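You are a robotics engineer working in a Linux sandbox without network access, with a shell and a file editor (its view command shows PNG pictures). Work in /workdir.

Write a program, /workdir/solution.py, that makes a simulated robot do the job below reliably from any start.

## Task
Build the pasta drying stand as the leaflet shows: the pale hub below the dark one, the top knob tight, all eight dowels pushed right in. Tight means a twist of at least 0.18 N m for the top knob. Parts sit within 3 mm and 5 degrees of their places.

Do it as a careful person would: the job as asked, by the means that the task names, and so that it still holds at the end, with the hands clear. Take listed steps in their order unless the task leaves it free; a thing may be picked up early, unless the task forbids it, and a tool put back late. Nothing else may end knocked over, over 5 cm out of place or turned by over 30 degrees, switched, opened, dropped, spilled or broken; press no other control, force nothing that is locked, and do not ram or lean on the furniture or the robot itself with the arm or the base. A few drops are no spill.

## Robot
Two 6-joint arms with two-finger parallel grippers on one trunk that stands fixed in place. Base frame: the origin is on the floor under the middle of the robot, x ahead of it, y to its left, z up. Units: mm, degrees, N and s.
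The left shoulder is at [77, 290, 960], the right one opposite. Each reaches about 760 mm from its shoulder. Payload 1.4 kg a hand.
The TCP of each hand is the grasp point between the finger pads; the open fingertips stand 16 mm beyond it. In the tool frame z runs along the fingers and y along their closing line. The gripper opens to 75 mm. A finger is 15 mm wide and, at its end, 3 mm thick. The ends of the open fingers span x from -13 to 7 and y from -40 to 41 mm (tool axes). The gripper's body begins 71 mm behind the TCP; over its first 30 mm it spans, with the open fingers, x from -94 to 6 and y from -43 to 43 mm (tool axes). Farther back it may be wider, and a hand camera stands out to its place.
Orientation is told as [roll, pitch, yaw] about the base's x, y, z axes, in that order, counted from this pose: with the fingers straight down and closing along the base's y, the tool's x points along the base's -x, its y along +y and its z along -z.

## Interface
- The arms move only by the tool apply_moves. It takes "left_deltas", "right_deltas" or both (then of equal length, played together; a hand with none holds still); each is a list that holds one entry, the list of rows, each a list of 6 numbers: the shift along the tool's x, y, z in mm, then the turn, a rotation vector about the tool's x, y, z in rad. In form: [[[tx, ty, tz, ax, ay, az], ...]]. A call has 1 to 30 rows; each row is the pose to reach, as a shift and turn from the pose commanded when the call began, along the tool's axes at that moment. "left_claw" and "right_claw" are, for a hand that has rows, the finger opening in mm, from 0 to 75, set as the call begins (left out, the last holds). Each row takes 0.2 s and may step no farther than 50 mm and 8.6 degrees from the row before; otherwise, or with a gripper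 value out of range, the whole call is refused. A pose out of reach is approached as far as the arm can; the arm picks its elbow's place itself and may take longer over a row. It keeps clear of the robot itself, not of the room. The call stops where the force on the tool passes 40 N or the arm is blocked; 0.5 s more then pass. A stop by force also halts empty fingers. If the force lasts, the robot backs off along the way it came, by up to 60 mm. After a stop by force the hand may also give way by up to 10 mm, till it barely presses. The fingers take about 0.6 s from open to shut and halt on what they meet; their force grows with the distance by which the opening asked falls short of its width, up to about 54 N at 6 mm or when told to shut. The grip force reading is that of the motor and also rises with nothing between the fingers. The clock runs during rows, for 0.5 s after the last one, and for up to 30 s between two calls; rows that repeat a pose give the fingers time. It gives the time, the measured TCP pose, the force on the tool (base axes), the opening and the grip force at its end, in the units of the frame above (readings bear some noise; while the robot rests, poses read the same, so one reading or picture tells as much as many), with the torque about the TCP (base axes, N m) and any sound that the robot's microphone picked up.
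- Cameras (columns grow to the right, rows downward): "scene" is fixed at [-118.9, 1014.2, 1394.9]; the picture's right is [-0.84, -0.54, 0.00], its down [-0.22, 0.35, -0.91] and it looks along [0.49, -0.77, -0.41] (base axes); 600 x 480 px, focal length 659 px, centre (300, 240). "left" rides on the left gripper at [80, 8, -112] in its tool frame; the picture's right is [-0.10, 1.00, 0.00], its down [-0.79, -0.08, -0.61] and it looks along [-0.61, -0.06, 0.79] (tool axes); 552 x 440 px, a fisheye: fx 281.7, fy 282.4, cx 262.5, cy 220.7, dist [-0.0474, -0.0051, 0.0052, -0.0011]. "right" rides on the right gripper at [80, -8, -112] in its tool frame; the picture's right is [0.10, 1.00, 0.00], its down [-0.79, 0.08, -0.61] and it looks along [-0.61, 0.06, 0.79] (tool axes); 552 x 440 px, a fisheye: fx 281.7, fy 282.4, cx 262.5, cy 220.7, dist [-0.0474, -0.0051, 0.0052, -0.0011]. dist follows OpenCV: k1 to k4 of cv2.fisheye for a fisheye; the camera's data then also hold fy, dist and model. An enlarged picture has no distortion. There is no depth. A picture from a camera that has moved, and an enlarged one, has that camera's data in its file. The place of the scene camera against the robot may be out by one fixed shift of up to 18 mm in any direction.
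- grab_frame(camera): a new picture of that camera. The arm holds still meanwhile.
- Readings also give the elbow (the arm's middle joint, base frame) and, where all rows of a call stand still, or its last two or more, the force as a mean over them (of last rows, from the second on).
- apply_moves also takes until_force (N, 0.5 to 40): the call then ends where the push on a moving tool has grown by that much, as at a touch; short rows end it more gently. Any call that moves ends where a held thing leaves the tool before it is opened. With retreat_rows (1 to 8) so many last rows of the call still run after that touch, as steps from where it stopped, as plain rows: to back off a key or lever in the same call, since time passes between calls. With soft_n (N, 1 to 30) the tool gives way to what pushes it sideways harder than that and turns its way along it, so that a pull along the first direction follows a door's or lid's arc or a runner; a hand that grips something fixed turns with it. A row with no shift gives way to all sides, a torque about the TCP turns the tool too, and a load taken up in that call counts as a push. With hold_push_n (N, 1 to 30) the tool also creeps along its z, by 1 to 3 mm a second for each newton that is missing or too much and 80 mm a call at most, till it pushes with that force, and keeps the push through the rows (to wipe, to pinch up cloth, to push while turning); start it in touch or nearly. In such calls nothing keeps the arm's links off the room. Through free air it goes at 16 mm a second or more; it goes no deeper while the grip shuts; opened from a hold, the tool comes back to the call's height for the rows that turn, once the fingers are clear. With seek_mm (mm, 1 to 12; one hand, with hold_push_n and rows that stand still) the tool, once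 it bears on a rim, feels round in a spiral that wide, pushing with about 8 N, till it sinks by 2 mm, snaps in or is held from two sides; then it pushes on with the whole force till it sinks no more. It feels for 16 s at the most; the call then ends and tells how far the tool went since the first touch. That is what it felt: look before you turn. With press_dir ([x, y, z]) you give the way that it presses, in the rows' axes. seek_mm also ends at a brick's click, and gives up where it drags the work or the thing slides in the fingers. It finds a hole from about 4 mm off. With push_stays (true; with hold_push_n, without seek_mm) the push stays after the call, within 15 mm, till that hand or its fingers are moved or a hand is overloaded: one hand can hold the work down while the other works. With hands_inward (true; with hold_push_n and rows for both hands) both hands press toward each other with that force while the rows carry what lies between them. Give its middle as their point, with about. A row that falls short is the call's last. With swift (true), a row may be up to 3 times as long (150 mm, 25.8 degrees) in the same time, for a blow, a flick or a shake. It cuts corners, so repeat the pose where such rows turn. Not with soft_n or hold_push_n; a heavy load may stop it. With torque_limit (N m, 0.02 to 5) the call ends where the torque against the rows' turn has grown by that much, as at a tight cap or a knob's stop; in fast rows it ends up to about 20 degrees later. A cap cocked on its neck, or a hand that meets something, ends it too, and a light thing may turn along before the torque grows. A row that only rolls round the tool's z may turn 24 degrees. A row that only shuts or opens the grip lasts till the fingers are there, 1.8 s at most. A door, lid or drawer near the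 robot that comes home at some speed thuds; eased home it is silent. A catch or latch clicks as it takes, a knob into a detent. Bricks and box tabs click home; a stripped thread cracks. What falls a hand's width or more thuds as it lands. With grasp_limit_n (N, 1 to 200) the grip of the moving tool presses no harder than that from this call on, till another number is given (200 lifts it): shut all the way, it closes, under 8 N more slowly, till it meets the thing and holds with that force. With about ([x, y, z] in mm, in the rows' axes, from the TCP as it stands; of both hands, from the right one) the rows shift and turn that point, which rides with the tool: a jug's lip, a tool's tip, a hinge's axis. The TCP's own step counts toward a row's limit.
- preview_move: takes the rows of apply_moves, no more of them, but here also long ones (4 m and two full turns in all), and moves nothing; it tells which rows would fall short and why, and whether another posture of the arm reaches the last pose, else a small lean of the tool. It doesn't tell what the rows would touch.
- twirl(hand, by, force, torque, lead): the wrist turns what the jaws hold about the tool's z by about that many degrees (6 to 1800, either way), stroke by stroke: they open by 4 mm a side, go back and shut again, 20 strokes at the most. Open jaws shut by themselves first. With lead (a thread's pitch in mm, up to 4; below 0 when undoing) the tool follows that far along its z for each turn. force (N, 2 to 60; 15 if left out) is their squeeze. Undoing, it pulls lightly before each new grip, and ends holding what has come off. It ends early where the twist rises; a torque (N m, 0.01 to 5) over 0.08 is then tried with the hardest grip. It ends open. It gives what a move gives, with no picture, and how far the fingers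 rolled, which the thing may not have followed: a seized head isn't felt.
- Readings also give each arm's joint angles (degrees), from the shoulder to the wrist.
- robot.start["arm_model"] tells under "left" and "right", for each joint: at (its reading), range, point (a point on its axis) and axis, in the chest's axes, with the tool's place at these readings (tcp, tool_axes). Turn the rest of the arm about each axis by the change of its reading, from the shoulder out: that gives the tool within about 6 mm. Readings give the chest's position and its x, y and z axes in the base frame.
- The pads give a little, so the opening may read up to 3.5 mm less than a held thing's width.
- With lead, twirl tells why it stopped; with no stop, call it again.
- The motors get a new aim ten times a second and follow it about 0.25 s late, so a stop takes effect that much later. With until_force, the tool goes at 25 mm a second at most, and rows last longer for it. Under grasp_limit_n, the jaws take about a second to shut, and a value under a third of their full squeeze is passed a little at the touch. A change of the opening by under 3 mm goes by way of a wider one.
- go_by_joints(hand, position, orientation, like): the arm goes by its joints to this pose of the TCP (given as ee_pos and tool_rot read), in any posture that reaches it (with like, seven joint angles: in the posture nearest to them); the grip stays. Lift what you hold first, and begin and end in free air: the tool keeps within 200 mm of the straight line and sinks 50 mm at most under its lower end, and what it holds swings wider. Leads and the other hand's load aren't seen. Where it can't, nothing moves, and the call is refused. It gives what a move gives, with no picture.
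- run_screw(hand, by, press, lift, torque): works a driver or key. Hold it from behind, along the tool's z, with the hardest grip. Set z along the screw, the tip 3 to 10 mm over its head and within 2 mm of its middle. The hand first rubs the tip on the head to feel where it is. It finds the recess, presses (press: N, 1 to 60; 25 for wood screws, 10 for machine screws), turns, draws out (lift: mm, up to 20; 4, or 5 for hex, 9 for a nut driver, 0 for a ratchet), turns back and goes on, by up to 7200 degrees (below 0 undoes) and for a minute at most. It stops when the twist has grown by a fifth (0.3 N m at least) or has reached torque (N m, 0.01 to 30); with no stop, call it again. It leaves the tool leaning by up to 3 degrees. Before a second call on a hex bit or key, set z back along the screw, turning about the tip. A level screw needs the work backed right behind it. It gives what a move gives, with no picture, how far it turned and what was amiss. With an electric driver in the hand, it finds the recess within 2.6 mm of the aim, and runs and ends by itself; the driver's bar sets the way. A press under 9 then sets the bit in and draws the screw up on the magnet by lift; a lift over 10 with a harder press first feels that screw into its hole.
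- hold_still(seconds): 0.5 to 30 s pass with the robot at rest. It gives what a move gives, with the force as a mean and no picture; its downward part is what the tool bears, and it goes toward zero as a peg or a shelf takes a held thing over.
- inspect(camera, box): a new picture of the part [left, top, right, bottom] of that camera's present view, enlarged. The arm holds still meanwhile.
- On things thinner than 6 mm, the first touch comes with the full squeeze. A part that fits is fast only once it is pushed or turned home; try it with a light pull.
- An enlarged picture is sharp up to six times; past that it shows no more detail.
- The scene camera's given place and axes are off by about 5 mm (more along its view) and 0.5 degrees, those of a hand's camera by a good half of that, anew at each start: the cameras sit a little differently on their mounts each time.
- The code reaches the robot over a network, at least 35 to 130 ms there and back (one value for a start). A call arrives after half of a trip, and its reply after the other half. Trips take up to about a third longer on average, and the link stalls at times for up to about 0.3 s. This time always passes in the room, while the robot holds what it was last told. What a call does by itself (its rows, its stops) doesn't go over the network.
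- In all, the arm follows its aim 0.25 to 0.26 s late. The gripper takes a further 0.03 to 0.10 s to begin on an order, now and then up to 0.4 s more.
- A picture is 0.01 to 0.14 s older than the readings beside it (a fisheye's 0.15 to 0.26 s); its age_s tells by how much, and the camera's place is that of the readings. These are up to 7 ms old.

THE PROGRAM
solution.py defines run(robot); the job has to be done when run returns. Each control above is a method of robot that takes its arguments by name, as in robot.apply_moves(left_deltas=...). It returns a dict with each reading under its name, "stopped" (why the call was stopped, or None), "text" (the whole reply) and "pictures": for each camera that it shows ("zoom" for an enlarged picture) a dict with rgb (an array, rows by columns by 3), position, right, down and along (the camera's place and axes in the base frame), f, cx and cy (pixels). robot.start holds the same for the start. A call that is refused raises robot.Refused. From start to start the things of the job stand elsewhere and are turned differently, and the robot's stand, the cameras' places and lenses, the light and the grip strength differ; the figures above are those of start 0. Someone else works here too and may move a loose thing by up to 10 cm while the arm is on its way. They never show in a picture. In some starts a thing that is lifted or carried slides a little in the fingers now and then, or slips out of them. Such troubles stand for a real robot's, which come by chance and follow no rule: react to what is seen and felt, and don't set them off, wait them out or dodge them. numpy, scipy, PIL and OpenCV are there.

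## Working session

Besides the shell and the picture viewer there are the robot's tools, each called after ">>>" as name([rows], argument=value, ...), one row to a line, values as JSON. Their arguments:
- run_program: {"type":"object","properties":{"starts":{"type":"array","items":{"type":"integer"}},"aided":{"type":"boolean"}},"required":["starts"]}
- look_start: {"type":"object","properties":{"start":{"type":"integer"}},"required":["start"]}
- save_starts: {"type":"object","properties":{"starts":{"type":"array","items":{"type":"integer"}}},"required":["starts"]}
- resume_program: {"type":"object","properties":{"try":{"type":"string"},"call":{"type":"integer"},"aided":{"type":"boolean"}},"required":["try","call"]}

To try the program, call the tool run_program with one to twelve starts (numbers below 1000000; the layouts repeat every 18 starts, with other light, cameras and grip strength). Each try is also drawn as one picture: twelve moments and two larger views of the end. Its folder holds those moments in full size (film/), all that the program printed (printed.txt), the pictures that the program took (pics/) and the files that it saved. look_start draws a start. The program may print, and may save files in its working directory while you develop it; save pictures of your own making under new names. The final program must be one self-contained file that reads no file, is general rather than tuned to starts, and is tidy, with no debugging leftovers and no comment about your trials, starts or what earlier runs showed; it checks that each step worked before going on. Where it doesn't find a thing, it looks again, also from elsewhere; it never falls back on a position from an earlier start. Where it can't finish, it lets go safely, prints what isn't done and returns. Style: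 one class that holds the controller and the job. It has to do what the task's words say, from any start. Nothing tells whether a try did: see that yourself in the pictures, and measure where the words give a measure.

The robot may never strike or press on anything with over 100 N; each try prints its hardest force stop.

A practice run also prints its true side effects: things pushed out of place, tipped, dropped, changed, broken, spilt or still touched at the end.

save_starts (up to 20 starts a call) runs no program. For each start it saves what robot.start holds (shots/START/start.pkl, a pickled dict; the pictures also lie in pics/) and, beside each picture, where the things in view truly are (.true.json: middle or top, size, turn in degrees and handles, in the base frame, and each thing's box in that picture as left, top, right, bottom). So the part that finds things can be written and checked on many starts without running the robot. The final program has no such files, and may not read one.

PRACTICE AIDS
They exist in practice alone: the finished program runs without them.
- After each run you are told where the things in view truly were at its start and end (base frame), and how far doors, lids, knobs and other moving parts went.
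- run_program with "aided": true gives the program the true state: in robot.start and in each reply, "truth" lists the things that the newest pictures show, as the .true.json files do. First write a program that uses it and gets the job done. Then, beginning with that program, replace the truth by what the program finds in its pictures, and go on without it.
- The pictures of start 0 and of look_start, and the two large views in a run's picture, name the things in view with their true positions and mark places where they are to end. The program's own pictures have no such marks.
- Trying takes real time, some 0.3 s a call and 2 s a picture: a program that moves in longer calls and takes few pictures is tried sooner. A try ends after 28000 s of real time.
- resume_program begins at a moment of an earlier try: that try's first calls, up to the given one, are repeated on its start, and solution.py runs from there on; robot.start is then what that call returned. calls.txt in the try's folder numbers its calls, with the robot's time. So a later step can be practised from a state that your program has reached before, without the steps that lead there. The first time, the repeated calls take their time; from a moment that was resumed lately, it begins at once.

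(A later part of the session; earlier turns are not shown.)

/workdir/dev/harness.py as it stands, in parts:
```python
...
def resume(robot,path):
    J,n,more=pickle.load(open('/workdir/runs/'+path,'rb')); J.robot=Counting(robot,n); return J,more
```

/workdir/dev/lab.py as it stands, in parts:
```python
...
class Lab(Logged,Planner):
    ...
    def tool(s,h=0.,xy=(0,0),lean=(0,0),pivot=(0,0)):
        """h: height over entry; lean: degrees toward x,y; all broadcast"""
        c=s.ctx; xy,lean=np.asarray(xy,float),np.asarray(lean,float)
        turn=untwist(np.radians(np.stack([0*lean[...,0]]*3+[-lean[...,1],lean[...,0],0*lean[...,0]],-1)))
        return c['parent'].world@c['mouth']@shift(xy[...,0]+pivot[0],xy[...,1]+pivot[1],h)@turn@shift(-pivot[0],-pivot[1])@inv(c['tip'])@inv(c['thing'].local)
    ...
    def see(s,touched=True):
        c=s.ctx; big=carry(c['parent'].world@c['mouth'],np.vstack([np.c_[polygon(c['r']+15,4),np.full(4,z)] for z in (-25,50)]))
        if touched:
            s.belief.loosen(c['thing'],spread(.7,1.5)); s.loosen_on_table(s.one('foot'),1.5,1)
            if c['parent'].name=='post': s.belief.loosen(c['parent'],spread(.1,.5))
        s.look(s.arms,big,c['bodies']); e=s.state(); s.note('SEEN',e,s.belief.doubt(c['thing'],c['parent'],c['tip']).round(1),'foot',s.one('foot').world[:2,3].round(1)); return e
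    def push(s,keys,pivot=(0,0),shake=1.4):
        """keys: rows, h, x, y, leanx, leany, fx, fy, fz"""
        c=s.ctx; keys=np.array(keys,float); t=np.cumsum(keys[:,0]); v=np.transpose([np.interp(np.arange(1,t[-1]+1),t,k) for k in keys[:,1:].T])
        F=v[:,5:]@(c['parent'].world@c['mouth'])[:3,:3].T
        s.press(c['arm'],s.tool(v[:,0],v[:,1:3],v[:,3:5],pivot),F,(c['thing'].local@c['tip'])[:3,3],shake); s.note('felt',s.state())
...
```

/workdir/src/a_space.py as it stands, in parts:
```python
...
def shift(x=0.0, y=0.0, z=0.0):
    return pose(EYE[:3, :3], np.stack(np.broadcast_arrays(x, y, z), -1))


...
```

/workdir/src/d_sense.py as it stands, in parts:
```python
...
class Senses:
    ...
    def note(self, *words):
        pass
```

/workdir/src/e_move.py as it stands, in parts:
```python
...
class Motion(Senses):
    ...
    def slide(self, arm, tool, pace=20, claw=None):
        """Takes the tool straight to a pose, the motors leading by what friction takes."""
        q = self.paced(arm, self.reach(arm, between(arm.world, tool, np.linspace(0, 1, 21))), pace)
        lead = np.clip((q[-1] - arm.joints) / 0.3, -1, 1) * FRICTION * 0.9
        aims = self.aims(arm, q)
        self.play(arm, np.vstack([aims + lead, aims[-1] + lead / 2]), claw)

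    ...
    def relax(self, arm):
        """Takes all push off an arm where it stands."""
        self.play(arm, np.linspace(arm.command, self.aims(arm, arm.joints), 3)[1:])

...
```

```bash
cd /workdir; cat dev/lab.py dev/harness.py solution.py dev/t17.py dev/blind.py dev/smoke.py dev/lg.sh dev/util.py
```

```text
from harness import *
from f_plan import *
class Lab(Logged,Planner):
    def setup(s,k):
        for b in truth(k):
            if b.name=='rod': continue
            s.things.append(s.belief.enlist(b,np.zeros(6))); s.loosen_on_table(b,0.7,0.7)
            if b.name=='block': s.things.append(s.belief.enlist(Body('rod',ROD_IN_BLOCK,b),spread(.5,1.5)))
        for i,(x,y,z,yaw,tilt) in enumerate(((290,380,1000,8,5),(420,150,1050,-10,22),(300,330,1000,-15,5))):
            for arm in s.arms:
                s.travel(arm,inverse(arm.name,shift(x,-SIDE[arm.name]*y,z)@pointing(-SIDE[arm.name]*yaw,tilt)))
                v=s.wide_view(arm)
                if i==0: zv=s.close_view(arm,s.extent(*arm.fingers)[:16]); s.belief.fit([(zv,f) for f in arm.fingers],arm.parts,(5,4,3,2,1.3,1))
                s.tr([v],s.things)
                if arm is s.right: s.discover(arm,v,['knob'])
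    def one(s,n): return s.named(n)[0]
    def tr(s,views,bodies):
        before={v:(v.camera.parent.world,s.belief.doubt(v.camera.parent)) for v in views}
        met,missed=s.track(views,bodies); s.snap(views)
        s.note('wide' if views[0].dist is not None else 'look',' '.join('%s:%s%.0f'%(g.view.camera.parent.name[0],g.body.name[:3],100*g.share()) for g in s.sightings),'MISSED' if missed else '',*[b.name for b in missed],
            *[twist(inv(w)@v.camera.parent.world)[:3].round(1) for v,(w,d) in before.items()]); return met
    def look(s,arms,points,bodies):
        for a in arms:
            if max(s.sideways_doubt(b,a) for b in bodies)>2: s.tr([s.wide_view(a)],s.things)
        return s.tr([v for a in arms if (v:=s.close_view(a,points))],bodies)
    def pick(s,arm,thing,grip):
        width=GRIPS[thing.name][0]
        s.travel(arm,arm.joints_for(shift(z=HOVER)@thing.world@grip),min(width+24,75))
        s.loosen_on_table(thing,1,2) if thing.parent is None else None
        s.look([arm],s.extent(thing),[thing]+arm.fingers)
        s.slide(arm,shift(z=8)@thing.world@grip); s.settle(arm,shift(z=8)@thing.world@grip,1.5,2)
        s.look([arm],s.extent(thing),[thing]+arm.fingers)
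        s.settle(arm,thing.world@grip,1.0,4); s.note('pick error',twist(inv(thing.world@grip)@arm.world)/spread(1,1))
        s.grip(arm,0)
        s.belief.hang(thing,arm); s.belief.loosen(thing,spread(1.5,2)); arm.held=thing
        s.slide(arm,shift(z=HOVER)@arm.world)
        s.look([arm],s.extent(thing),[thing]+arm.fingers)
        s.note('held error',twist(inv(grip)@inv(thing.local))/spread(1,1),s.belief.doubt(thing,arm),s.reply[arm.name+'_gripper_force'])
    def off(s,thing,parent,seat,tip=EYE): return twist(inv(parent.world@seat@tip)@thing.world@tip)/spread(1,1)
    def present(s,name):
        thing=s.one(name); pn,seats,depth=SEATS[name]; parent=s.one(pn)
        low=35 if name=='pale' else 0
        ways=shift(z=np.array([low,depth,depth+35]))
        cost,arm,grip,j=min(((c[0],a,*c[1:]) for a in s.arms for c in [s.transfers(a,thing,parent.world@seats,ways)]),key=lambda c:c[0])
        s.note('plan',name,arm.name,cost); seat=seats[j]
        for a in s.arms:
            if a is not arm: s.travel(a,a.rest)
        s.pick(arm,thing,grip)
        mouth=dict(cross=shift(z=15),post=shift(z=15),rod=shift(105,0,15)).get(name,shift(z=265))
        s.ctx=c=dict(arm=arm,thing=thing,parent=parent,seat=seat,depth=depth,mouth=mouth,r=dict(cross=35).get(name,20),low=low,
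            tip=inv(seat)@shift(z=-depth)@mouth,bodies=[thing]+[b for b in s.things if s.one('foot') in b.chain()])
        s.travel(arm,arm.joints_for(s.tool(h=32)))
        pts=carry(parent.world@mouth,np.vstack([np.c_[polygon(c['r'],4),np.full(4,z)] for z in (2,12)]))
        helper=s.other(arm)
        s.travel(helper,s.lookouts(helper,pts,arm.camera.world[:3,3]-pts.mean(0))[0],75)
        s.see(False); s.checkpoint(name)
    def tool(s,h=0.,xy=(0,0),lean=(0,0),pivot=(0,0)):
        """h: height over entry; lean: degrees toward x,y; all broadcast"""
        c=s.ctx; xy,lean=np.asarray(xy,float),np.asarray(lean,float)
        turn=untwist(np.radians(np.stack([0*lean[...,0]]*3+[-lean[...,1],lean[...,0],0*lean[...,0]],-1)))
        return c['parent'].world@c['mouth']@shift(xy[...,0]+pivot[0],xy[...,1]+pivot[1],h)@turn@shift(-pivot[0],-pivot[1])@inv(c['tip'])@inv(c['thing'].local)
    def state(s):
        c=s.ctx; return twist(inv(c['parent'].world@c['mouth'])@c['thing'].world@c['tip'])/spread(1,1)
    def see(s,touched=True):
        c=s.ctx; big=carry(c['parent'].world@c['mouth'],np.vstack([np.c_[polygon(c['r']+15,4),np.full(4,z)] for z in (-25,50)]))
        if touched:
            s.belief.loosen(c['thing'],spread(.7,1.5)); s.loosen_on_table(s.one('foot'),1.5,1)
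            if c['parent'].name=='post': s.belief.loosen(c['parent'],spread(.1,.5))
        s.look(s.arms,big,c['bodies']); e=s.state(); s.note('SEEN',e,s.belief.doubt(c['thing'],c['parent'],c['tip']).round(1),'foot',s.one('foot').world[:2,3].round(1)); return e
    def push(s,keys,pivot=(0,0),shake=1.4):
        """keys: rows, h, x, y, leanx, leany, fx, fy, fz"""
        c=s.ctx; keys=np.array(keys,float); t=np.cumsum(keys[:,0]); v=np.transpose([np.interp(np.arange(1,t[-1]+1),t,k) for k in keys[:,1:].T])
        F=v[:,5:]@(c['parent'].world@c['mouth'])[:3,:3].T
        s.press(c['arm'],s.tool(v[:,0],v[:,1:3],v[:,3:5],pivot),F,(c['thing'].local@c['tip'])[:3,3],shake); s.note('felt',s.state())
    def hover(s,h=3,xy=(0,0),lean=(0,0),pivot=(0,0),tol=1.0):
        c=s.ctx; arm=c['arm']; goal=lambda h:s.tool(h,xy,lean,pivot)
        s.slide(arm,goal(h+3))
        for i in range(3):
            s.settle(arm,goal(h)); s.see(False)
            e=twist(inv(goal(h)@c['thing'].local@c['tip'])@c['thing'].world@c['tip'])/spread(1,1)
            if np.hypot(*e[:2])<tol and np.abs(e[3:]).max()<0.7: break
    def lean_in(s,d,sign,half,theta,e=1.8,N=2.5,level=0,side=0.):
        d=np.array(d,float); l=d*sign*theta; P=d*sign*half; dip=half*2*np.radians(theta)
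        s.hover(level+3,-e*d+side,l,P)
        f=d*N*0.45
        s.push([[0,level+3,*(-e*d+side),*l,0,0,0],[5,level-dip,*(-e*d+side),*l,0,0,-N],[2,level-dip,*(-e*d+side),*l,*f,-N],[7,level-dip-1,*(2*d+side),*l,*f,-N],
                [8,level-7,*(d+side),0,0,*f*.5,-N],[3,level-8,*(0*d+side),0,0,0,0,-N]],P)
    def home(s,force=8):
        c=s.ctx; h=s.state()[2]; end=c['low']-c['depth']; n=int((h-end)/5)+3
        s.push([[0,h,0,0,0,0,0,0,-2.5],[n,end,0,0,0,0,0,0,-2.5 if not c['low'] else 0]]+([[3,end,0,0,0,0,0,0,-force],[3,end,0,0,0,0,0,0,-force],[3,end,0,0,0,0,0,0,0]] if not c['low'] else []))
    def release(s,lift=60):
        c=s.ctx; arm=c['arm']; thing=c['thing']; s.relax(arm)
        arm.held=None; s.play(arm,[s.aims(arm,arm.joints)]*2,min(GRIPS[thing.name][0]+16,75))
        s.belief.reset(thing,c['parent'],c['seat'],spread(.2,.4))
        s.slide(arm,arm.world@shift(z=-lift),25)
        s.see(); s.checkpoint(thing.name+'_done')
    def check(s,most):
        if s.state()[2]>most: s.see(); raise GiveUp('not in')
import sys,os,re,pickle,time,traceback
os.environ['OMP_NUM_THREADS']=os.environ['OPENBLAS_NUM_THREADS']='1'
sys.path[:0]=['/workdir/src','/workdir/dev']
from util import *
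RECORD=True
def replies(path):
    f=open(path,'rb'); L=[]
    while True:
        try: L.append(pickle.load(f))
        except EOFError: return L
class Counting:
    """counts calls, like calls.txt"""
    def __init__(s,robot,n=0): s.__dict__.update(r=robot,n=n,start=robot.start,Refused=robot.Refused,last=None)
    def __getattr__(s,k):
        f=getattr(s.r,k)
        def g(*a,**kw):
            s.n+=1; s.last=f(*a,**kw)
            if RECORD: pickle.dump((s.n,k,kw,s.last),open('replies.pkl','ab'))
            return s.last
        return g
def start_no(): return int(re.search(r'start(\d+)',os.getcwd()).group(1))
class Logged:
    def note(s,kind,*w):
        if kind=='play':
            arm,n,o=w; r=s.reply; o={k:v for k,v in o.items() if 'deltas' not in k}
            w=(arm.name[0],n,o or '','F',np.round(r[arm.name+'_wrist_force'],0),'w',arm.width,'at',arm.world[:3,3].round(1),(r['stopped'] or '').replace('; the commanded pose is now the measured one','')[8:])
            extra=[l for l in r['text'].replace(r['stopped'] or '@','').split('\n') if not re.match(r'\s*(t:|left_|right_|chest|truth|(left|right) joints allow)',l) and l.strip()]
            if extra: w+=('|',' '.join(extra)[:400])
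        if kind=='identify': s.snap([w[-1]],'id'); w=w[:-1]
        with open('log.txt','a') as f: print(s.robot.n,'%.1f'%s.reply['t'],kind,*w,file=f)
    def __getstate__(s): return {k:v for k,v in vars(s).items() if k!='robot'}
    def checkpoint(s,name,**more):
        s.sightings=[]
        pickle.dump((s,s.robot.n,more),open(f'ck_{name}.pkl','wb')); s.note('CHECKPOINT',name)
    def snap(s,views,tag=''):
        if views:
            ims=[draw(v,s.sightings) for v in views]
            cv2.imwrite('z%03d%s.jpg'%(s.robot.n,tag),np.hstack([cv2.resize(i,(i.shape[1]*560//i.shape[0],560)) for i in ims]))
def resume(robot,path):
    J,n,more=pickle.load(open('/workdir/runs/'+path,'rb')); J.robot=Counting(robot,n); return J,more
import sys; sys.path.insert(0,'/workdir/dev')
from lab import *
def run(robot):
    J=Lab(Counting(robot)); J.setup(start_no()); J.checkpoint('setup')
    try:
        J.present('cross')
        J.lean_in((1,0),1,22,3.,side=np.array([0,-3.])); J.check(-4); J.see()
        J.lean_in((0,1),-1,22,2.5,e=2.5,level=-15); J.check(-19); J.home(); J.see(); J.release()
        J.present('post'); J.lean_in((1,1),1,9,5); J.check(-4); J.home(); J.see(); J.release()
        J.present('rod'); J.lean_in((.7,.7),1,4,10); J.check(-4); J.home(); J.see(); J.release()
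    except GiveUp as e: print(e)
from lab import *
def history(path):
    L=replies(path); cmd={}; q={}; out=[]
    for n,k,kw,r in L:
        for h in SIDE:
            if k=='go_by_joints' and kw['hand']==h: cmd[h]=pose(Rotation.from_euler('xyz',kw['orientation'],degrees=True).as_matrix(),kw['position'])@DOWN
            now=inverse(h,pose(Rotation.from_euler('xyz',r[h+'_tool_rot'],degrees=True).as_matrix(),r[h+'_ee_pos'])@DOWN)
            if h+'_deltas' in kw and h in cmd:
                P=cmd[h]@untwist(np.array(kw[h+'_deltas'][0])); out.append((n,h,inverse(h,cmd[h]),inverse(h,P),q[h],now)); cmd[h]=P[-1]
            q[h]=now
    return out
if __name__=='__main__':
  for n,h,c0,C,q0,q1 in history('/workdir/runs/018_start3/replies.pkl'):
    if len(C)<6 and n>20: print(n,len(C),'c0',(c0-q0).round(1),'push',(C[0 if len(C)==3 else -2]-q0).round(1),'hold',(C[-1]-q0).round(1),'went',(q1-q0).round(2))
from harness import *
import harness
harness.RECORD=False
class Blind:
    """kinematic stand-in: no physics, grey pictures"""
    Refused=type('Refused',(Exception,),{})
    def __init__(s,k):
        s.start=pickle.load(open(f'/workdir/shots/{k}/start.pkl','rb')); s.r=dict(s.start,text='',stopped=None); s.t=0
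        s.T={h:pose(Rotation.from_euler('xyz',s.r[h+'_tool_rot'],degrees=True).as_matrix(),s.r[h+'_ee_pos'])@DOWN for h in SIDE}; s.hook=None
    def reply(s,stopped=None):
        r=dict(s.r,t=s.t,stopped=stopped)
        for h,T in s.T.items():
            q=inverse(h,T); assert leeway(q)>-0.5,(h,q); q=q+[0,.15,.1,0,0,0]; T=forward(h,q)
            r[h+'_ee_pos']=T[:3,3]; r[h+'_tool_rot']=Rotation.from_matrix((T@DOWN)[:3,:3]).as_euler('xyz',degrees=True); r[h+'_joint angles']=np.insert(q,2,0); r[h+'_mean force']=[0,0,0]
        return r
    def apply_moves(s,**o):
        n=0
        for h in SIDE:
            if h+'_claw' in o: assert 0<=o[h+'_claw']<=75; s.r[h+'_gripper_width']=o[h+'_claw']
            if h+'_deltas' in o:
                P=untwist(np.array(o[h+'_deltas'][0])); n=len(P); assert 1<=n<=30
                mm,deg=apart(np.concatenate([EYE[None],P[:-1]]),P); assert mm.max()<=50 and deg.max()<=8.6,(mm.max(),deg.max())
                s.T[h]=s.T[h]@P[-1]
        s.t+=n*.2+.6
        return s.reply(s.hook(s,o) if s.hook else None)
    def go_by_joints(s,hand,position,orientation):
        s.T[hand]=pose(Rotation.from_euler('xyz',orientation,degrees=True).as_matrix(),position)@DOWN; s.t+=1; return s.reply()
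    def hold_still(s,seconds): s.t+=seconds; return s.reply()
    def grab_frame(s,camera): return dict(s.reply(),pictures={camera:s.start['pictures'][camera]})
    def inspect(s,camera,box): return dict(s.reply(),pictures={'zoom':s.start['pictures'][camera]})
from blind import *
import lab,runpy
k=int(sys.argv[1]); os.makedirs(f'/tmp/start{k}',exist_ok=True); os.chdir(f'/tmp/start{k}'); os.system('rm -f *')
lab.Lab.track=lambda s,v,b:(setattr(s,'sightings',[]),(set(b),set()))[1]
lab.Belief.fit=lambda *a:[]
lab.Lab.discover=lambda *a:None
lab.Lab.snap=lambda *a:None
runpy.run_path('/workdir/solution.py')['run'](Blind(k)); os.system('tail -1 log.txt')
#!/bin/bash
# lg.sh run [from-call [to-call]]
grep -v "play . 3  F" /workdir/runs/$1/log.txt | awk -v a=${2:-0} -v b=${3:-99999} '$1>=a && $1<=b' | sed "s/  */ /g; s/'press_dir': \[[^]]*\]//; s/'grasp_limit_n': 200, //; s/\[ /[/g; s/ \]/]/g" | cut -c1-${W:-230}
import sys,json,pickle,time
sys.path.insert(0,'/workdir/src')
from c_vision import *
cv2.setNumThreads(1)
np.set_printoptions(precision=2,suppress=True,linewidth=200)
NAMES={'drilled foot bar':'foot','cross bar':'cross','post':'post','lifting rod':'rod','pale hub':'pale','dark hub':'dark','spacer':'spacer','cover disc':'disc','dowel':'dowel'}
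def truth(s):
    T={}
    for c in ['scene','left','right']:
        for t in json.load(open(f'/workdir/shots/{s%18}/pics/000_{c}.true.json'))['things']:
            T[(t['name'],tuple(t['centre']))]=t
    B=[]
    for t in T.values():
        n=NAMES.get(t['name'])
        if n is None: continue
        m=shift(*t['centre'])@rot('z',t['yaw'])
        if n=='post': m=m@rot('z',90)@rot('y',90)@shift(z=-125.5)
        if n=='dowel': m=m@rot('z',90)@rot('y',90)
        B.append(Body(n,m))
        if n=='rod': B.append(Body('block',m@shift(z=-63)))
    return B
def draw(view,sightings,k=1):
    im=cv2.resize(np.ascontiguousarray(view.picture['rgb'][:,:,::-1]),None,fx=k,fy=k,interpolation=cv2.INTER_CUBIC)
    for s in sightings:
        if s.view is view:
            for p,g in zip(view.project(s.edges[0]),s.met()): cv2.circle(im,tuple((((p+.5)*k-.5)*16).astype(int)),10,(0,255,0) if g else (255,0,255),-1,cv2.LINE_AA,4)
    return im
def compare(things,s):
    T=truth(s); out=[]
    for b in things:
        c=[t for t in T if t.name==b.name]
        if not c: continue
        t=min(c,key=lambda t:apart(t.world,b.world)[0])
        ax=2 if b.name in('post','dowel') else 0
        yaw=lambda m:np.degrees(np.arctan2(m[1,ax],m[0,ax]))
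        sym=dict(foot=360,cross=180,post=360,dowel=180).get(b.name,90)
        out.append('%s(%.0f,%.0f|%.0f)'%(b.name[:3],*(b.world-t.world)[:2,3],(yaw(b.world)-yaw(t.world)+sym/2)%sym-sym/2))
    return ' '.join(out)
```

```bash
cd /workdir/dev; sed -i "s/    for n,k,kw,r in L:/    for n,k,kw,r in L:\n        if 'left_ee_pos' not in r: continue/" t17.py; python3 -W ignore t17.py; W=170 ./lg.sh 018_start3 36 60
```

```text
22 4 c0 [ 0.2  1.4 -1.3 -0.2  0.5  0.4] push [ 0.6  5.4  2.  -6.7  0.7  0.8] hold [ 0.4  5.   1.9 -6.5  0.5  0.6] went [ 0.35  4.13  1.89 -6.09  0.14  0.45]
23 3 c0 [ 0.1  0.8 -0.  -0.4  0.3  0.1] push [ 0.   1.4 -0.5 -0.7  0.   0. ] hold [ 0.   0.3 -0.2 -0.3  0.   0. ] went [-0.06  0.62 -0.17  0.04 -0.13  0.05]
25 3 c0 [ 0.1 -0.3 -0.  -0.3  0.1 -0. ] push [ 0.   1.5  0.7 -1.7  0.7  0. ] hold [ 0.   0.5  0.3 -1.3  0.2  0. ] went [ 0.    0.54  0.32 -1.22  0.2  -0.  ]
26 3 c0 [-0.  -0.1  0.  -0.1 -0.   0. ] push [-0.  -0.1  0.4 -0.  -0.  -0. ] hold [ 0.  -0.1  0.1 -0.  -0.   0. ] went [-0.02 -0.08  0.31 -0.04 -0.05 -0.02]
27 3 c0 [ 0.  -0.  -0.2 -0.   0.   0. ] push [ 0.3  1.1 -0.7 -0.  -0.   0. ] hold [ 0.1  0.  -0.3 -0.  -0.   0. ] went [-0.14  0.06 -0.02 -0.23  0.05 -0.05]
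28 3 c0 [ 0.2 -0.  -0.3  0.2 -0.1  0. ] push [ 0.6  1.1 -0.8  0.5 -0.  -0. ] hold [ 0.3  0.  -0.4  0.1 -0.   0. ] went [ 0.05 -0.01 -0.2   0.08 -0.08 -0.15]
36 51.8 wide r:foo91 r:cro91 r:pos82 r:blo96 r:dow61 r:dow71 r:spa91 MISSED dark dowel dowel rod disc dowel [3.2 -1.8 1.9]
38 51.8 look l:cro97 l:foo95 r:foo97 [-0.1 0. 0.1] [0.1 -0.1 0.]
38 51.8 SEEN [1.71 -3.48 24.7 -0.46 -0.82 0.82] [0.4 0.2 0.2 0.1 0.3 0.1] foot [441.9 62.]
38 51.8 CHECKPOINT cross
39 55.6 play l 4 F [3. -1. -3.] w 43.6 at [455.4 124.9 797.3] 
44 59.3 look l:cro97 l:foo95 r:cro95 r:foo97 [0.1 0.1 -0.1] [-0.1 -0.7 0.3]
44 59.3 SEEN [-2.96 -3.75 4.76 -0.14 3. -0.05] [0.8 0.1 0.1 0.1 0.2 0.1] foot [441.9 62.]
49 63.5 look l:cro95 l:foo95 r:cro95 r:foo97 [0.2 -0.2 -0.2] [-0.1 -0. -0.]
49 63.5 SEEN [0.25 -2.37 3.09 -0.12 2.65 -0.33] [0.8 0.1 0.1 0.1 0.2 0.1] foot [441.9 62.]
54 67.8 look l:cro98 l:foo97 r:cro94 r:foo96 [-0.4 -0.5 0.5] [0. 0. -0.1]
54 67.8 SEEN [-0.74 -1.91 2.93 0.03 2.94 -0.11] [0.8 0.1 0.1 0.1 0.2 0.1] foot [441.9 62.]
55 73.9 play l 25 F [-4. 3. 1.] w 43.6 at [449.3 126.8 789.] 
55 73.9 felt [6.56 -3.68 -2.7 -0.04 -1.12 -0.34]
57 73.9 look l:cro99 l:foo98 r:cro98 r:foo95 [-1.4 0.2 -1.2] [-0. 0. -0.]
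57 73.9 SEEN [6.86 -2.16 -0.53 0.8 -0.92 -0.54] [0.3 0.2 0.1 0.2 0.2 0.2] foot [442.3 61.7]Traceback (most recent call last):
  File "/workdir/dev/t17.py", line 15, in <module>
    if len(C)<6 and n>20: print(n,len(C),'c0',(c0-q0).round(1),'push',(C[0 if len(C)==3 else -2]-q0).round(1),'hold',(C[-1]-q0).round(1),'went',(q1-q0).round(2))
                                                                       ~^^^^^^^^^^^^^^^^^^^^^^^^
IndexError: index -2 is out of bounds for axis 0 with size 1
```

```bash
cd /workdir/dev; sed -i "s/if len(C)<6 and n>20/if 1<len(C)<6 and n>28/" t17.py; python3 -W ignore t17.py; head -c 2500 ../runs/018_start3/calls.txt; ls ../runs/018_start3 ../runs/018_start3/film | head -60
```

```text
30 5 c0 [ 0.2 -0.1 -0.1 -0.1 -0.   0. ] push [-0.1 -5.9 -3.9  7.3  0.1 -0. ] hold [-0.  -5.4 -3.7  7.1  0.1 -0. ] went [-0.1  -3.89 -2.82  6.51  0.05 -0.1 ]
39 4 c0 [ 0.3 -1.7  0.  -0.5 -0.1 -0.5] push [ 0.4 -2.8  6.4 -9.8  1.1 -0.9] hold [ 0.3 -2.4  6.3 -9.7  0.9 -0.7] went [ 0.2  -0.81  6.37 -9.03  0.67 -0.63]
40 3 c0 [ 0.2 -1.6 -0.1 -0.6  0.2 -0.1] push [ 0.  -0.8  0.3 -1.4 -0.1  0. ] hold [ 0.  -0.8 -0.  -1.  -0.1  0. ] went [-0.12  0.01  0.29 -0.75 -0.07 -0.01]
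41 3 c0 [ 0.1 -0.8 -0.3 -0.2 -0.1  0. ] push [ 0.4 -0.8  0.1 -0.3  0.6  0. ] hold [ 0.2 -0.8 -0.2 -0.3  0.1  0. ] went [-0.07  0.02 -0.06  0.13  0.29  0.01]
42 3 c0 [ 0.2 -0.8 -0.2 -0.4 -0.2  0. ] push [ 0.6 -0.8  0.3 -0.3 -0.2  0. ] hold [ 0.4 -0.8 -0.1 -0.3 -0.2  0. ] went [ 0.15 -0.01 -0.01  0.02  0.    0.05]
45 3 c0 [ 0.2 -0.8 -0.1 -0.3 -0.2 -0. ] push [ 0.4 -2.   0.3 -1.1 -0.1  0. ] hold [ 0.1 -0.9 -0.  -0.7 -0.1  0. ] went [-0.19  0.08  0.09 -0.17 -0.01 -0.09]
46 3 c0 [ 0.3 -1.  -0.1 -0.5 -0.1  0.1] push [ 0.7 -2.2  0.4 -1.  -0.1  0. ] hold [ 0.4 -1.1  0.1 -0.6 -0.1  0. ] went [ 0.2  -0.08  0.44 -0.45  0.03 -0.  ]
47 3 c0 [ 0.2 -1.  -0.3 -0.1 -0.2  0. ] push [ 0.6 -2.2 -0.8  0.4 -0.8  0. ] hold [ 0.3 -1.1 -0.4  0.  -0.3  0. ] went [ 0.26 -0.01 -0.03  0.42 -0.12  0.07]
50 3 c0 [ 0.  -1.1 -0.4 -0.4 -0.2 -0.1] push [-0.4 -1.9 -0.5 -1.  -0.1  0. ] hold [-0.2 -0.9 -0.5 -0.6 -0.1  0. ] went [-0.22 -0.1   0.27 -0.52 -0.11 -0.11]
51 3 c0 [ 0.1 -0.8 -0.7 -0.  -0.   0.1] push [ 0.  -0.8 -1.1  0.5 -0.1  0.7] hold [ 0.  -0.8 -0.8  0.1 -0.1  0.3] went [ 0.08 -0.06  0.03 -0.07  0.06  0.28]
52 3 c0 [-0.1 -0.7 -0.8  0.2 -0.2  0. ] push [ 0.  -0.8 -1.4  0.8 -0.1  0. ] hold [ 0.  -0.8 -1.   0.4 -0.1  0. ] went [ 0.06  0.02 -0.11  0.09  0.01  0.06]
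1 0.8 s go_by_joints
2 2.4 s apply_moves
3 2.6 s grab_frame
4 2.7 s inspect
5 4.4 s go_by_joints
6 7.0 s apply_moves
7 7.1 s grab_frame
8 7.3 s inspect
9 8.0 s inspect
10 10.7 s apply_moves
11 10.9 s grab_frame
12 16.1 s apply_moves
13 16.2 s grab_frame
14 18.9 s apply_moves
15 19.0 s grab_frame
16 21.7 s apply_moves
17 21.8 s grab_frame
18 24.0 s apply_moves
19 26.7 s apply_moves
20 26.8 s grab_frame
21 27.5 s inspect
22 29.2 s apply_moves
23 30.4 s apply_moves
24 30.5 s inspect
25 31.9 s apply_moves
26 33.1 s apply_moves
27 34.3 s apply_moves
28 35.7 s apply_moves
29 37.2 s apply_moves
30 38.8 s apply_moves
31 38.9 s grab_frame
32 39.7 s inspect
33 44.5 s apply_moves
34 51.8 s apply_moves
35 52.0 s grab_frame
36 52.5 s grab_frame
37 53.8 s inspect
38 53.9 s inspect
39 55.6 s apply_moves
40 56.9 s apply_moves
41 58.1 s apply_moves
42 59.3 s apply_moves
43 59.4 s inspect
44 59.5 s inspect
45 61.1 s apply_moves
46 62.3 s apply_moves
47 63.5 s apply_moves
48 63.6 s inspect
49 63.7 s inspect
50 65.4 s apply_moves
51 66.6 s apply_moves
52 67.8 s apply_moves
53 67.9 s inspect
54 68.0 s inspect
55 73.9 s apply_moves
56 74.0 s inspect
57 74.2 s inspect
../runs/018_start3:
calls.txt
ck_cross.pkl
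ck_setup.pkl
film
film.png
log.txt
pics
printed.txt
replies.pkl
solution.py
z004.jpg
z008.jpg
z009id.jpg
z011.jpg
z013.jpg
z015.jpg
z017.jpg
z020.jpg
z021.jpg
z024.jpg
z031.jpg
z032.jpg
z035.jpg
z036.jpg
z038.jpg
z044.jpg
z049.jpg
z054.jpg
z057.jpg

../runs/018_start3/film:
00_0s.png
01_7s.png
02_16s.png
03_27s.png
04_32s.png
05_37s.png
06_44s.png
07_52s.png
08_57s.png
09_68s.png
10_74s.png
11_74s.png
```

```bash
cd /workdir; cat > solution.py <<'E'
import sys; sys.path.insert(0,'/workdir/dev')
from lab import *
def step(J,h,xy,lean,P,N,shake,rows=4):
    J.push([[0,h,*xy,*lean,0,0,-N],[rows,h,*xy,*lean,0,0,-N]],P,shake)
def run(robot):
    J,_=resume(robot,'018_start3/ck_cross.pkl')
    P=(22,0); l=(3,0)
    for shake,N in ((0.9,2.5),(0,4.),(1.4,2.5)):
        J.note('VARIANT',shake,N)
        J.slide(J.ctx['arm'],J.tool(6,(-7,-7),l,P))
        for h,n in ((3,0),(0,0),(-2,0),(-2,N/2),(-2,N)): step(J,h,(-7,-7),l,P,n,shake)
        J.see()
        for x in range(-5,12,2): step(J,-2.3,(x,-7),l,P,N,shake)
        J.see()
        for a in (2,1,0,-1,-2): step(J,-3,(9,-7),(a,0),P,N,shake)
        J.see()
        J.relax(J.ctx['arm']); J.slide(J.ctx['arm'],shift(z=25)@J.ctx['arm'].world); J.see()
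E
```

```text
(no output)
```

>>> resume_program(try="018_start3", call=38, aided=true)

```text
start 3: the program ran to its end; ended at 158 s after 102 calls; force stops 0; side effects: tree cross is still touched; picture: runs/019_start3/film.png
truly, at the start (base frame, mm): drilled foot bar middle [442.0, 62.0, 755.0], turned 168.0 degrees; cross bar middle [540.0, 191.0, 755.0], turned -178.0 degrees; post middle [527.0, -168.0, 753.0], turned -85.0 degrees; lifting rod middle [498.0, -385.0, 818.0], turned -143.0 degrees; pale hub middle [360.0, -260.0, 754.0], turned 176.0 degrees; dowel middle [416.0, 400.0, 757.0], turned 175.0 degrees; dowel middle [458.0, 396.0, 757.0], turned 175.0 degrees; dowel middle [499.0, 392.0, 757.0], turned 175.0 degrees; dowel middle [541.0, 388.0, 757.0], turned 175.0 degrees; dark hub middle [460.0, -286.0, 754.0], turned -110.0 degrees; dowel middle [583.0, 384.0, 757.0], turned 175.0 degrees; dowel middle [625.0, 380.0, 757.0], turned 175.0 degrees; dowel middle [667.0, 376.0, 757.0], turned 175.0 degrees; dowel middle [709.0, 372.0, 757.0], turned 175.0 degrees; spacer middle [538.0, -57.0, 760.0], turned 47.0 degrees; cover disc middle [552.0, -274.0, 745.0], turned -120.0 degrees
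truly, at the end (base frame, mm): drilled foot bar middle [405.0, 73.0, 755.0], turned 164.0 degrees; cross bar middle [409.0, 82.0, 799.0], turned 75.0 degrees; post middle [527.0, -168.0, 753.0], turned -85.0 degrees; lifting rod middle [498.0, -385.0, 818.0], turned -143.0 degrees; pale hub middle [360.0, -260.0, 754.0], turned 176.0 degrees; dowel middle [416.0, 400.0, 757.0], turned 175.0 degrees; dowel middle [458.0, 396.0, 757.0], turned 175.0 degrees; dowel middle [499.0, 392.0, 757.0], turned 175.0 degrees; dowel middle [541.0, 388.0, 757.0], turned 175.0 degrees; dark hub middle [460.0, -286.0, 754.0], turned -110.0 degrees; dowel middle [583.0, 384.0, 757.0], turned 175.0 degrees; dowel middle [625.0, 380.0, 757.0], turned 175.0 degrees; dowel middle [667.0, 376.0, 757.0], turned 175.0 degrees; dowel middle [708.0, 372.0, 757.0], turned 175.0 degrees; spacer middle [538.0, -57.0, 760.0], turned 47.0 degrees; cover disc middle [552.0, -274.0, 745.0], turned -120.0 degrees
```

```bash
cd /workdir; W=130 dev/lg.sh 019_start3 | grep -v "play\|look"
```

```text
38 51.8 VARIANT 0.9 2.5
40 56.8 felt [-8.71 -6.4 6.55 -0.02 3.33 0.19]
41 58.2 felt [-7.51 -6.56 3.78 -0.1 3.24 -0.11]
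42 59.6 felt [-9.1 -6.32 2.95 0.01 3.54 -0.11]
43 61.0 felt [-7.46 -6.87 -0.96 -0.09 3.04 -0.11]
44 62.5 felt [-7.12 -6.6 -1.25 -0.09 3.04 -0.11]
45 62.5 wide l:foo98 l:cro92 l:pos82 l:rod78 [-1.1 -0. -0.5]
47 62.5 SEEN [-6.37 -5.14 -0.78 -0.2 2.76 -0.37] [0.4 0.1 0.1 0.2 0.2 0.1] foot [442.4 62.5]
48 64.6 felt [-6.4 -5.61 -0.77 -0.01 2.86 -0.16]
49 66.0 felt [-5.11 -6.12 -1.15 0.2 3.17 -0.03]
50 67.5 felt [-3.58 -4.6 -1.47 0.32 3.57 -0.32]
51 69.0 felt [-2.38 -5.53 -1.44 0.32 3.57 -0.21]
52 70.4 felt [-1.3 -4.67 -1.53 0.41 3.67 -0.2]
53 71.8 felt [-0.02 -4.85 -1.6 0.31 3.58 -0.21]
54 73.2 felt [7.09 -8.57 -6.08 -0.19 2.69 -0.13]
55 74.7 felt [8.71 -7.96 -7.96 -0.2 2.59 -0.12]
56 76.1 felt [12.41 -9.65 -8.36 -0.5 2.3 -0.13]
57 76.1 wide l:cro94 l:pos88 l:rod88 l:spa98 MISSED foot [0.6 -0.2 0.2]
59 76.1 SEEN [12.33 -9.34 -8.92 -0.51 2.35 1.23] [1.4 0.2 0.2 0.2 0.2 0.2] foot [442.4 63.1]
60 78.4 felt [11.92 -10.24 -7.8 -0.63 1.36 0.34]
61 79.8 felt [12.47 -9.9 -8.82 -0.82 0.46 0.14]
62 81.3 felt [11.81 -9.47 -8.18 -0.82 -0.23 0.16]
63 82.7 felt [12.47 -8.77 -8.23 -0.72 -1.33 -0.02]
64 84.1 felt [12.27 -7.89 -9.2 -0.62 -2.43 0.1]
65 84.1 wide l:cro90 l:pos90 l:spa98 l:dis88 MISSED block foot rod [-1.1 -0.3 -0.2]
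67 84.1 SEEN [10.64 -6.86 -9.12 -0.75 -2.48 0.04] [1.6 0.3 0.2 0.2 0.3 0.2] foot [440.2 63.5]
70 87.7 wide l:cro88 l:pos90 l:rod79 l:spa100 l:dis100 MISSED foot [0.4 -0.1 0.2]
72 87.7 SEEN [7.23 -6.91 13.34 -0.66 -1.91 0.05] [0.3 0.2 0.1 0.2 0.2 0.1] foot [437.8 64.1]
72 87.7 VARIANT 0 4.0
74 91.5 felt [-6.31 -5.42 4.67 0.07 2.87 -0.23]
75 93.0 felt [-6.35 -5.39 2.97 0.17 2.97 -0.22]
76 94.4 felt [-7.67 -5.22 2.93 0.28 3.37 -0.21]
77 95.8 felt [-7.16 -5.73 2.27 0.28 3.17 -0.21]
78 97.3 felt [-5.07 -6.68 -1.29 -0.13 2.78 -0.23]
79 97.3 wide l:foo97 l:cro93 l:pos89 l:rod80 l:spa89 [-1.2 -0. -0.4]
81 97.3 SEEN [-11.73 -6.04 -0.36 0. 2.34 -0.34] [0.3 0.1 0.1 0.2 0.2 0.1] foot [430.6 65.6]
82 99.4 felt [-10.94 -5.08 -0.62 0.42 3.74 -0.3]
83 100.9 felt [-10.6 -4.13 -0.66 0.51 4.04 -0.19]
84 102.3 felt [-9.79 -4.43 -0.86 0.63 4.24 -0.28]
85 103.7 felt [-9.7 -4.34 -0.88 0.72 4.44 -0.17]
86 105.1 felt [-8.8 -4.3 -1.1 0.71 4.64 0.03]
87 106.6 felt [-6.19 -4.92 -1.06 0.7 4.54 0.14]
88 108.0 felt [-5.35 -4.97 -1.27 0.79 4.74 0.25]
89 109.4 felt [-3.13 -5.19 -1.43 0.79 4.65 0.26]
90 110.8 felt [0.49 -5.65 -1.67 0.69 4.45 0.26]
91 110.8 wide l:foo98 l:cro92 l:pos89 l:rod85 l:spa98 [1.6 1.1 0.2]
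93 110.8 SEEN [-1.06 -7.61 -2.07 0.74 4.59 0.42] [0.4 0.2 0.1 0.2 0.2 0.1] foot [430.4 65.4]
94 113.0 felt [8.96 -9.11 -5.81 0.12 2.3 0.29]
95 114.5 felt [10.68 -9.75 -7.53 -0.28 1. 0.29]
96 115.9 felt [10.9 -9.72 -7.92 -0.49 0.19 0.29]
97 117.3 felt [11.36 -10.6 -8.42 -0.79 -1.11 0.3]
98 118.7 felt [11.52 -10.59 -8.57 -0.99 -2.01 0.31]
99 118.7 wide l:cro91 l:pos81 l:blo52 l:spa97 l:dis83 MISSED foot rod [-0.4 -0.2 -0.2]
101 118.7 SEEN [10.44 -9.4 -8.75 -1.23 -1.96 2.36] [1.2 0.3 0.2 0.2 0.2 0.2] foot [428.9 66.]
104 122.1 wide l:cro89 l:pos89 l:rod79 l:spa100 l:dis100 MISSED foot [0.4 -0.5 0.6]
106 122.1 SEEN [4.67 -7.95 15.77 -1.05 -1.01 1.53] [0.4 0.2 0.1 0.2 0.2 0.1] foot [426.5 67.8]
106 122.1 VARIANT 1.4 2.5
108 125.9 felt [-8.94 -6.57 5.92 0.04 3.56 -0.18]
109 127.3 felt [-9.6 -5.34 4.37 -0.2 3.76 0.1]
110 128.8 felt [-9.22 -5.78 1.43 0.01 3.46 0.12]
111 130.2 felt [-6.57 -6.47 -0.47 0.01 2.96 0.13]
112 131.7 felt [-6.46 -5.8 -0.37 0.11 3.06 0.04]
113 131.7 wide l:foo93 l:cro93 l:pos81 l:rod87 l:spa98 [-0.8 -0.4 0.3]
115 131.7 SEEN [-13.62 -5.35 -0.34 -0.02 2.49 -0.12] [0.3 0.2 0.1 0.2 0.2 0.1] foot [418.4 69.8]
116 134.0 felt [-7.24 -6.73 -1.08 0.1 3.41 -0.]
117 135.4 felt [-4.83 -5.82 -1.01 0.2 3.22 -0.09]
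118 136.8 felt [-0.22 -7.21 -1.17 0.2 2.83 -0.08]
119 138.2 felt [-0.13 -6.83 -0.88 0.1 2.83 -0.09]
120 139.7 felt [2.38 -7.93 -2.56 -0.41 2.74 -0.02]
121 141.1 felt [1.79 -9.38 -3.59 -0.3 3.14 0.09]
122 142.5 felt [3.9 -9.05 -4.57 -0.3 3.24 0.09]
123 144.0 felt [4.84 -9.27 -4.32 -0.5 3.75 0.07]
124 145.4 felt [6.41 -9.66 -5.09 -0.59 3.66 -0.03]
125 145.4 wide l:foo95 l:cro93 l:pos83 l:blo56 l:rod84 l:spa99 l:dis87 [1.1 0.5 0.7]
127 145.4 SEEN [0.6 -11. -5.71 -0.76 3.63 1.18] [0.4 0.2 0.2 0.2 0.2 0.2] foot [413.2 71.1]
128 147.6 felt [2.07 -10.39 -6.02 -0.62 3.23 0.7]
129 149.0 felt [3.24 -9.32 -6.11 -0.49 2.24 0.42]
130 150.5 felt [6.62 -9.93 -9.26 -0.68 0.45 0.33]
131 151.9 felt [7.76 -9.6 -7.83 -0.67 -0.54 0.14]
132 153.3 felt [9.64 -10.17 -9.53 -0.87 -2.03 0.16]
133 153.3 wide l:cro88 l:pos82 l:rod88 l:dar97 l:spa99 l:dis86 MISSED block foot [-0.5 0.2 -0.5]
135 153.3 SEEN [9.03 -9.46 -9.5 -0.86 -2.16 1.27] [1. 0.3 0.2 0.3 0.3 0.2] foot [412.7 71.]
138 157.1 wide l:cro89 l:pos82 l:blo70 l:rod82 l:spa99 l:dis83 MISSED foot [-0.5 0.3 -0.5]
140 157.1 SEEN [4.2 -9.76 13.83 -0.65 -1.21 1.4] [0.4 0.2 0.1 0.3 0.2 0.1] foot [410.4 70.9]
```

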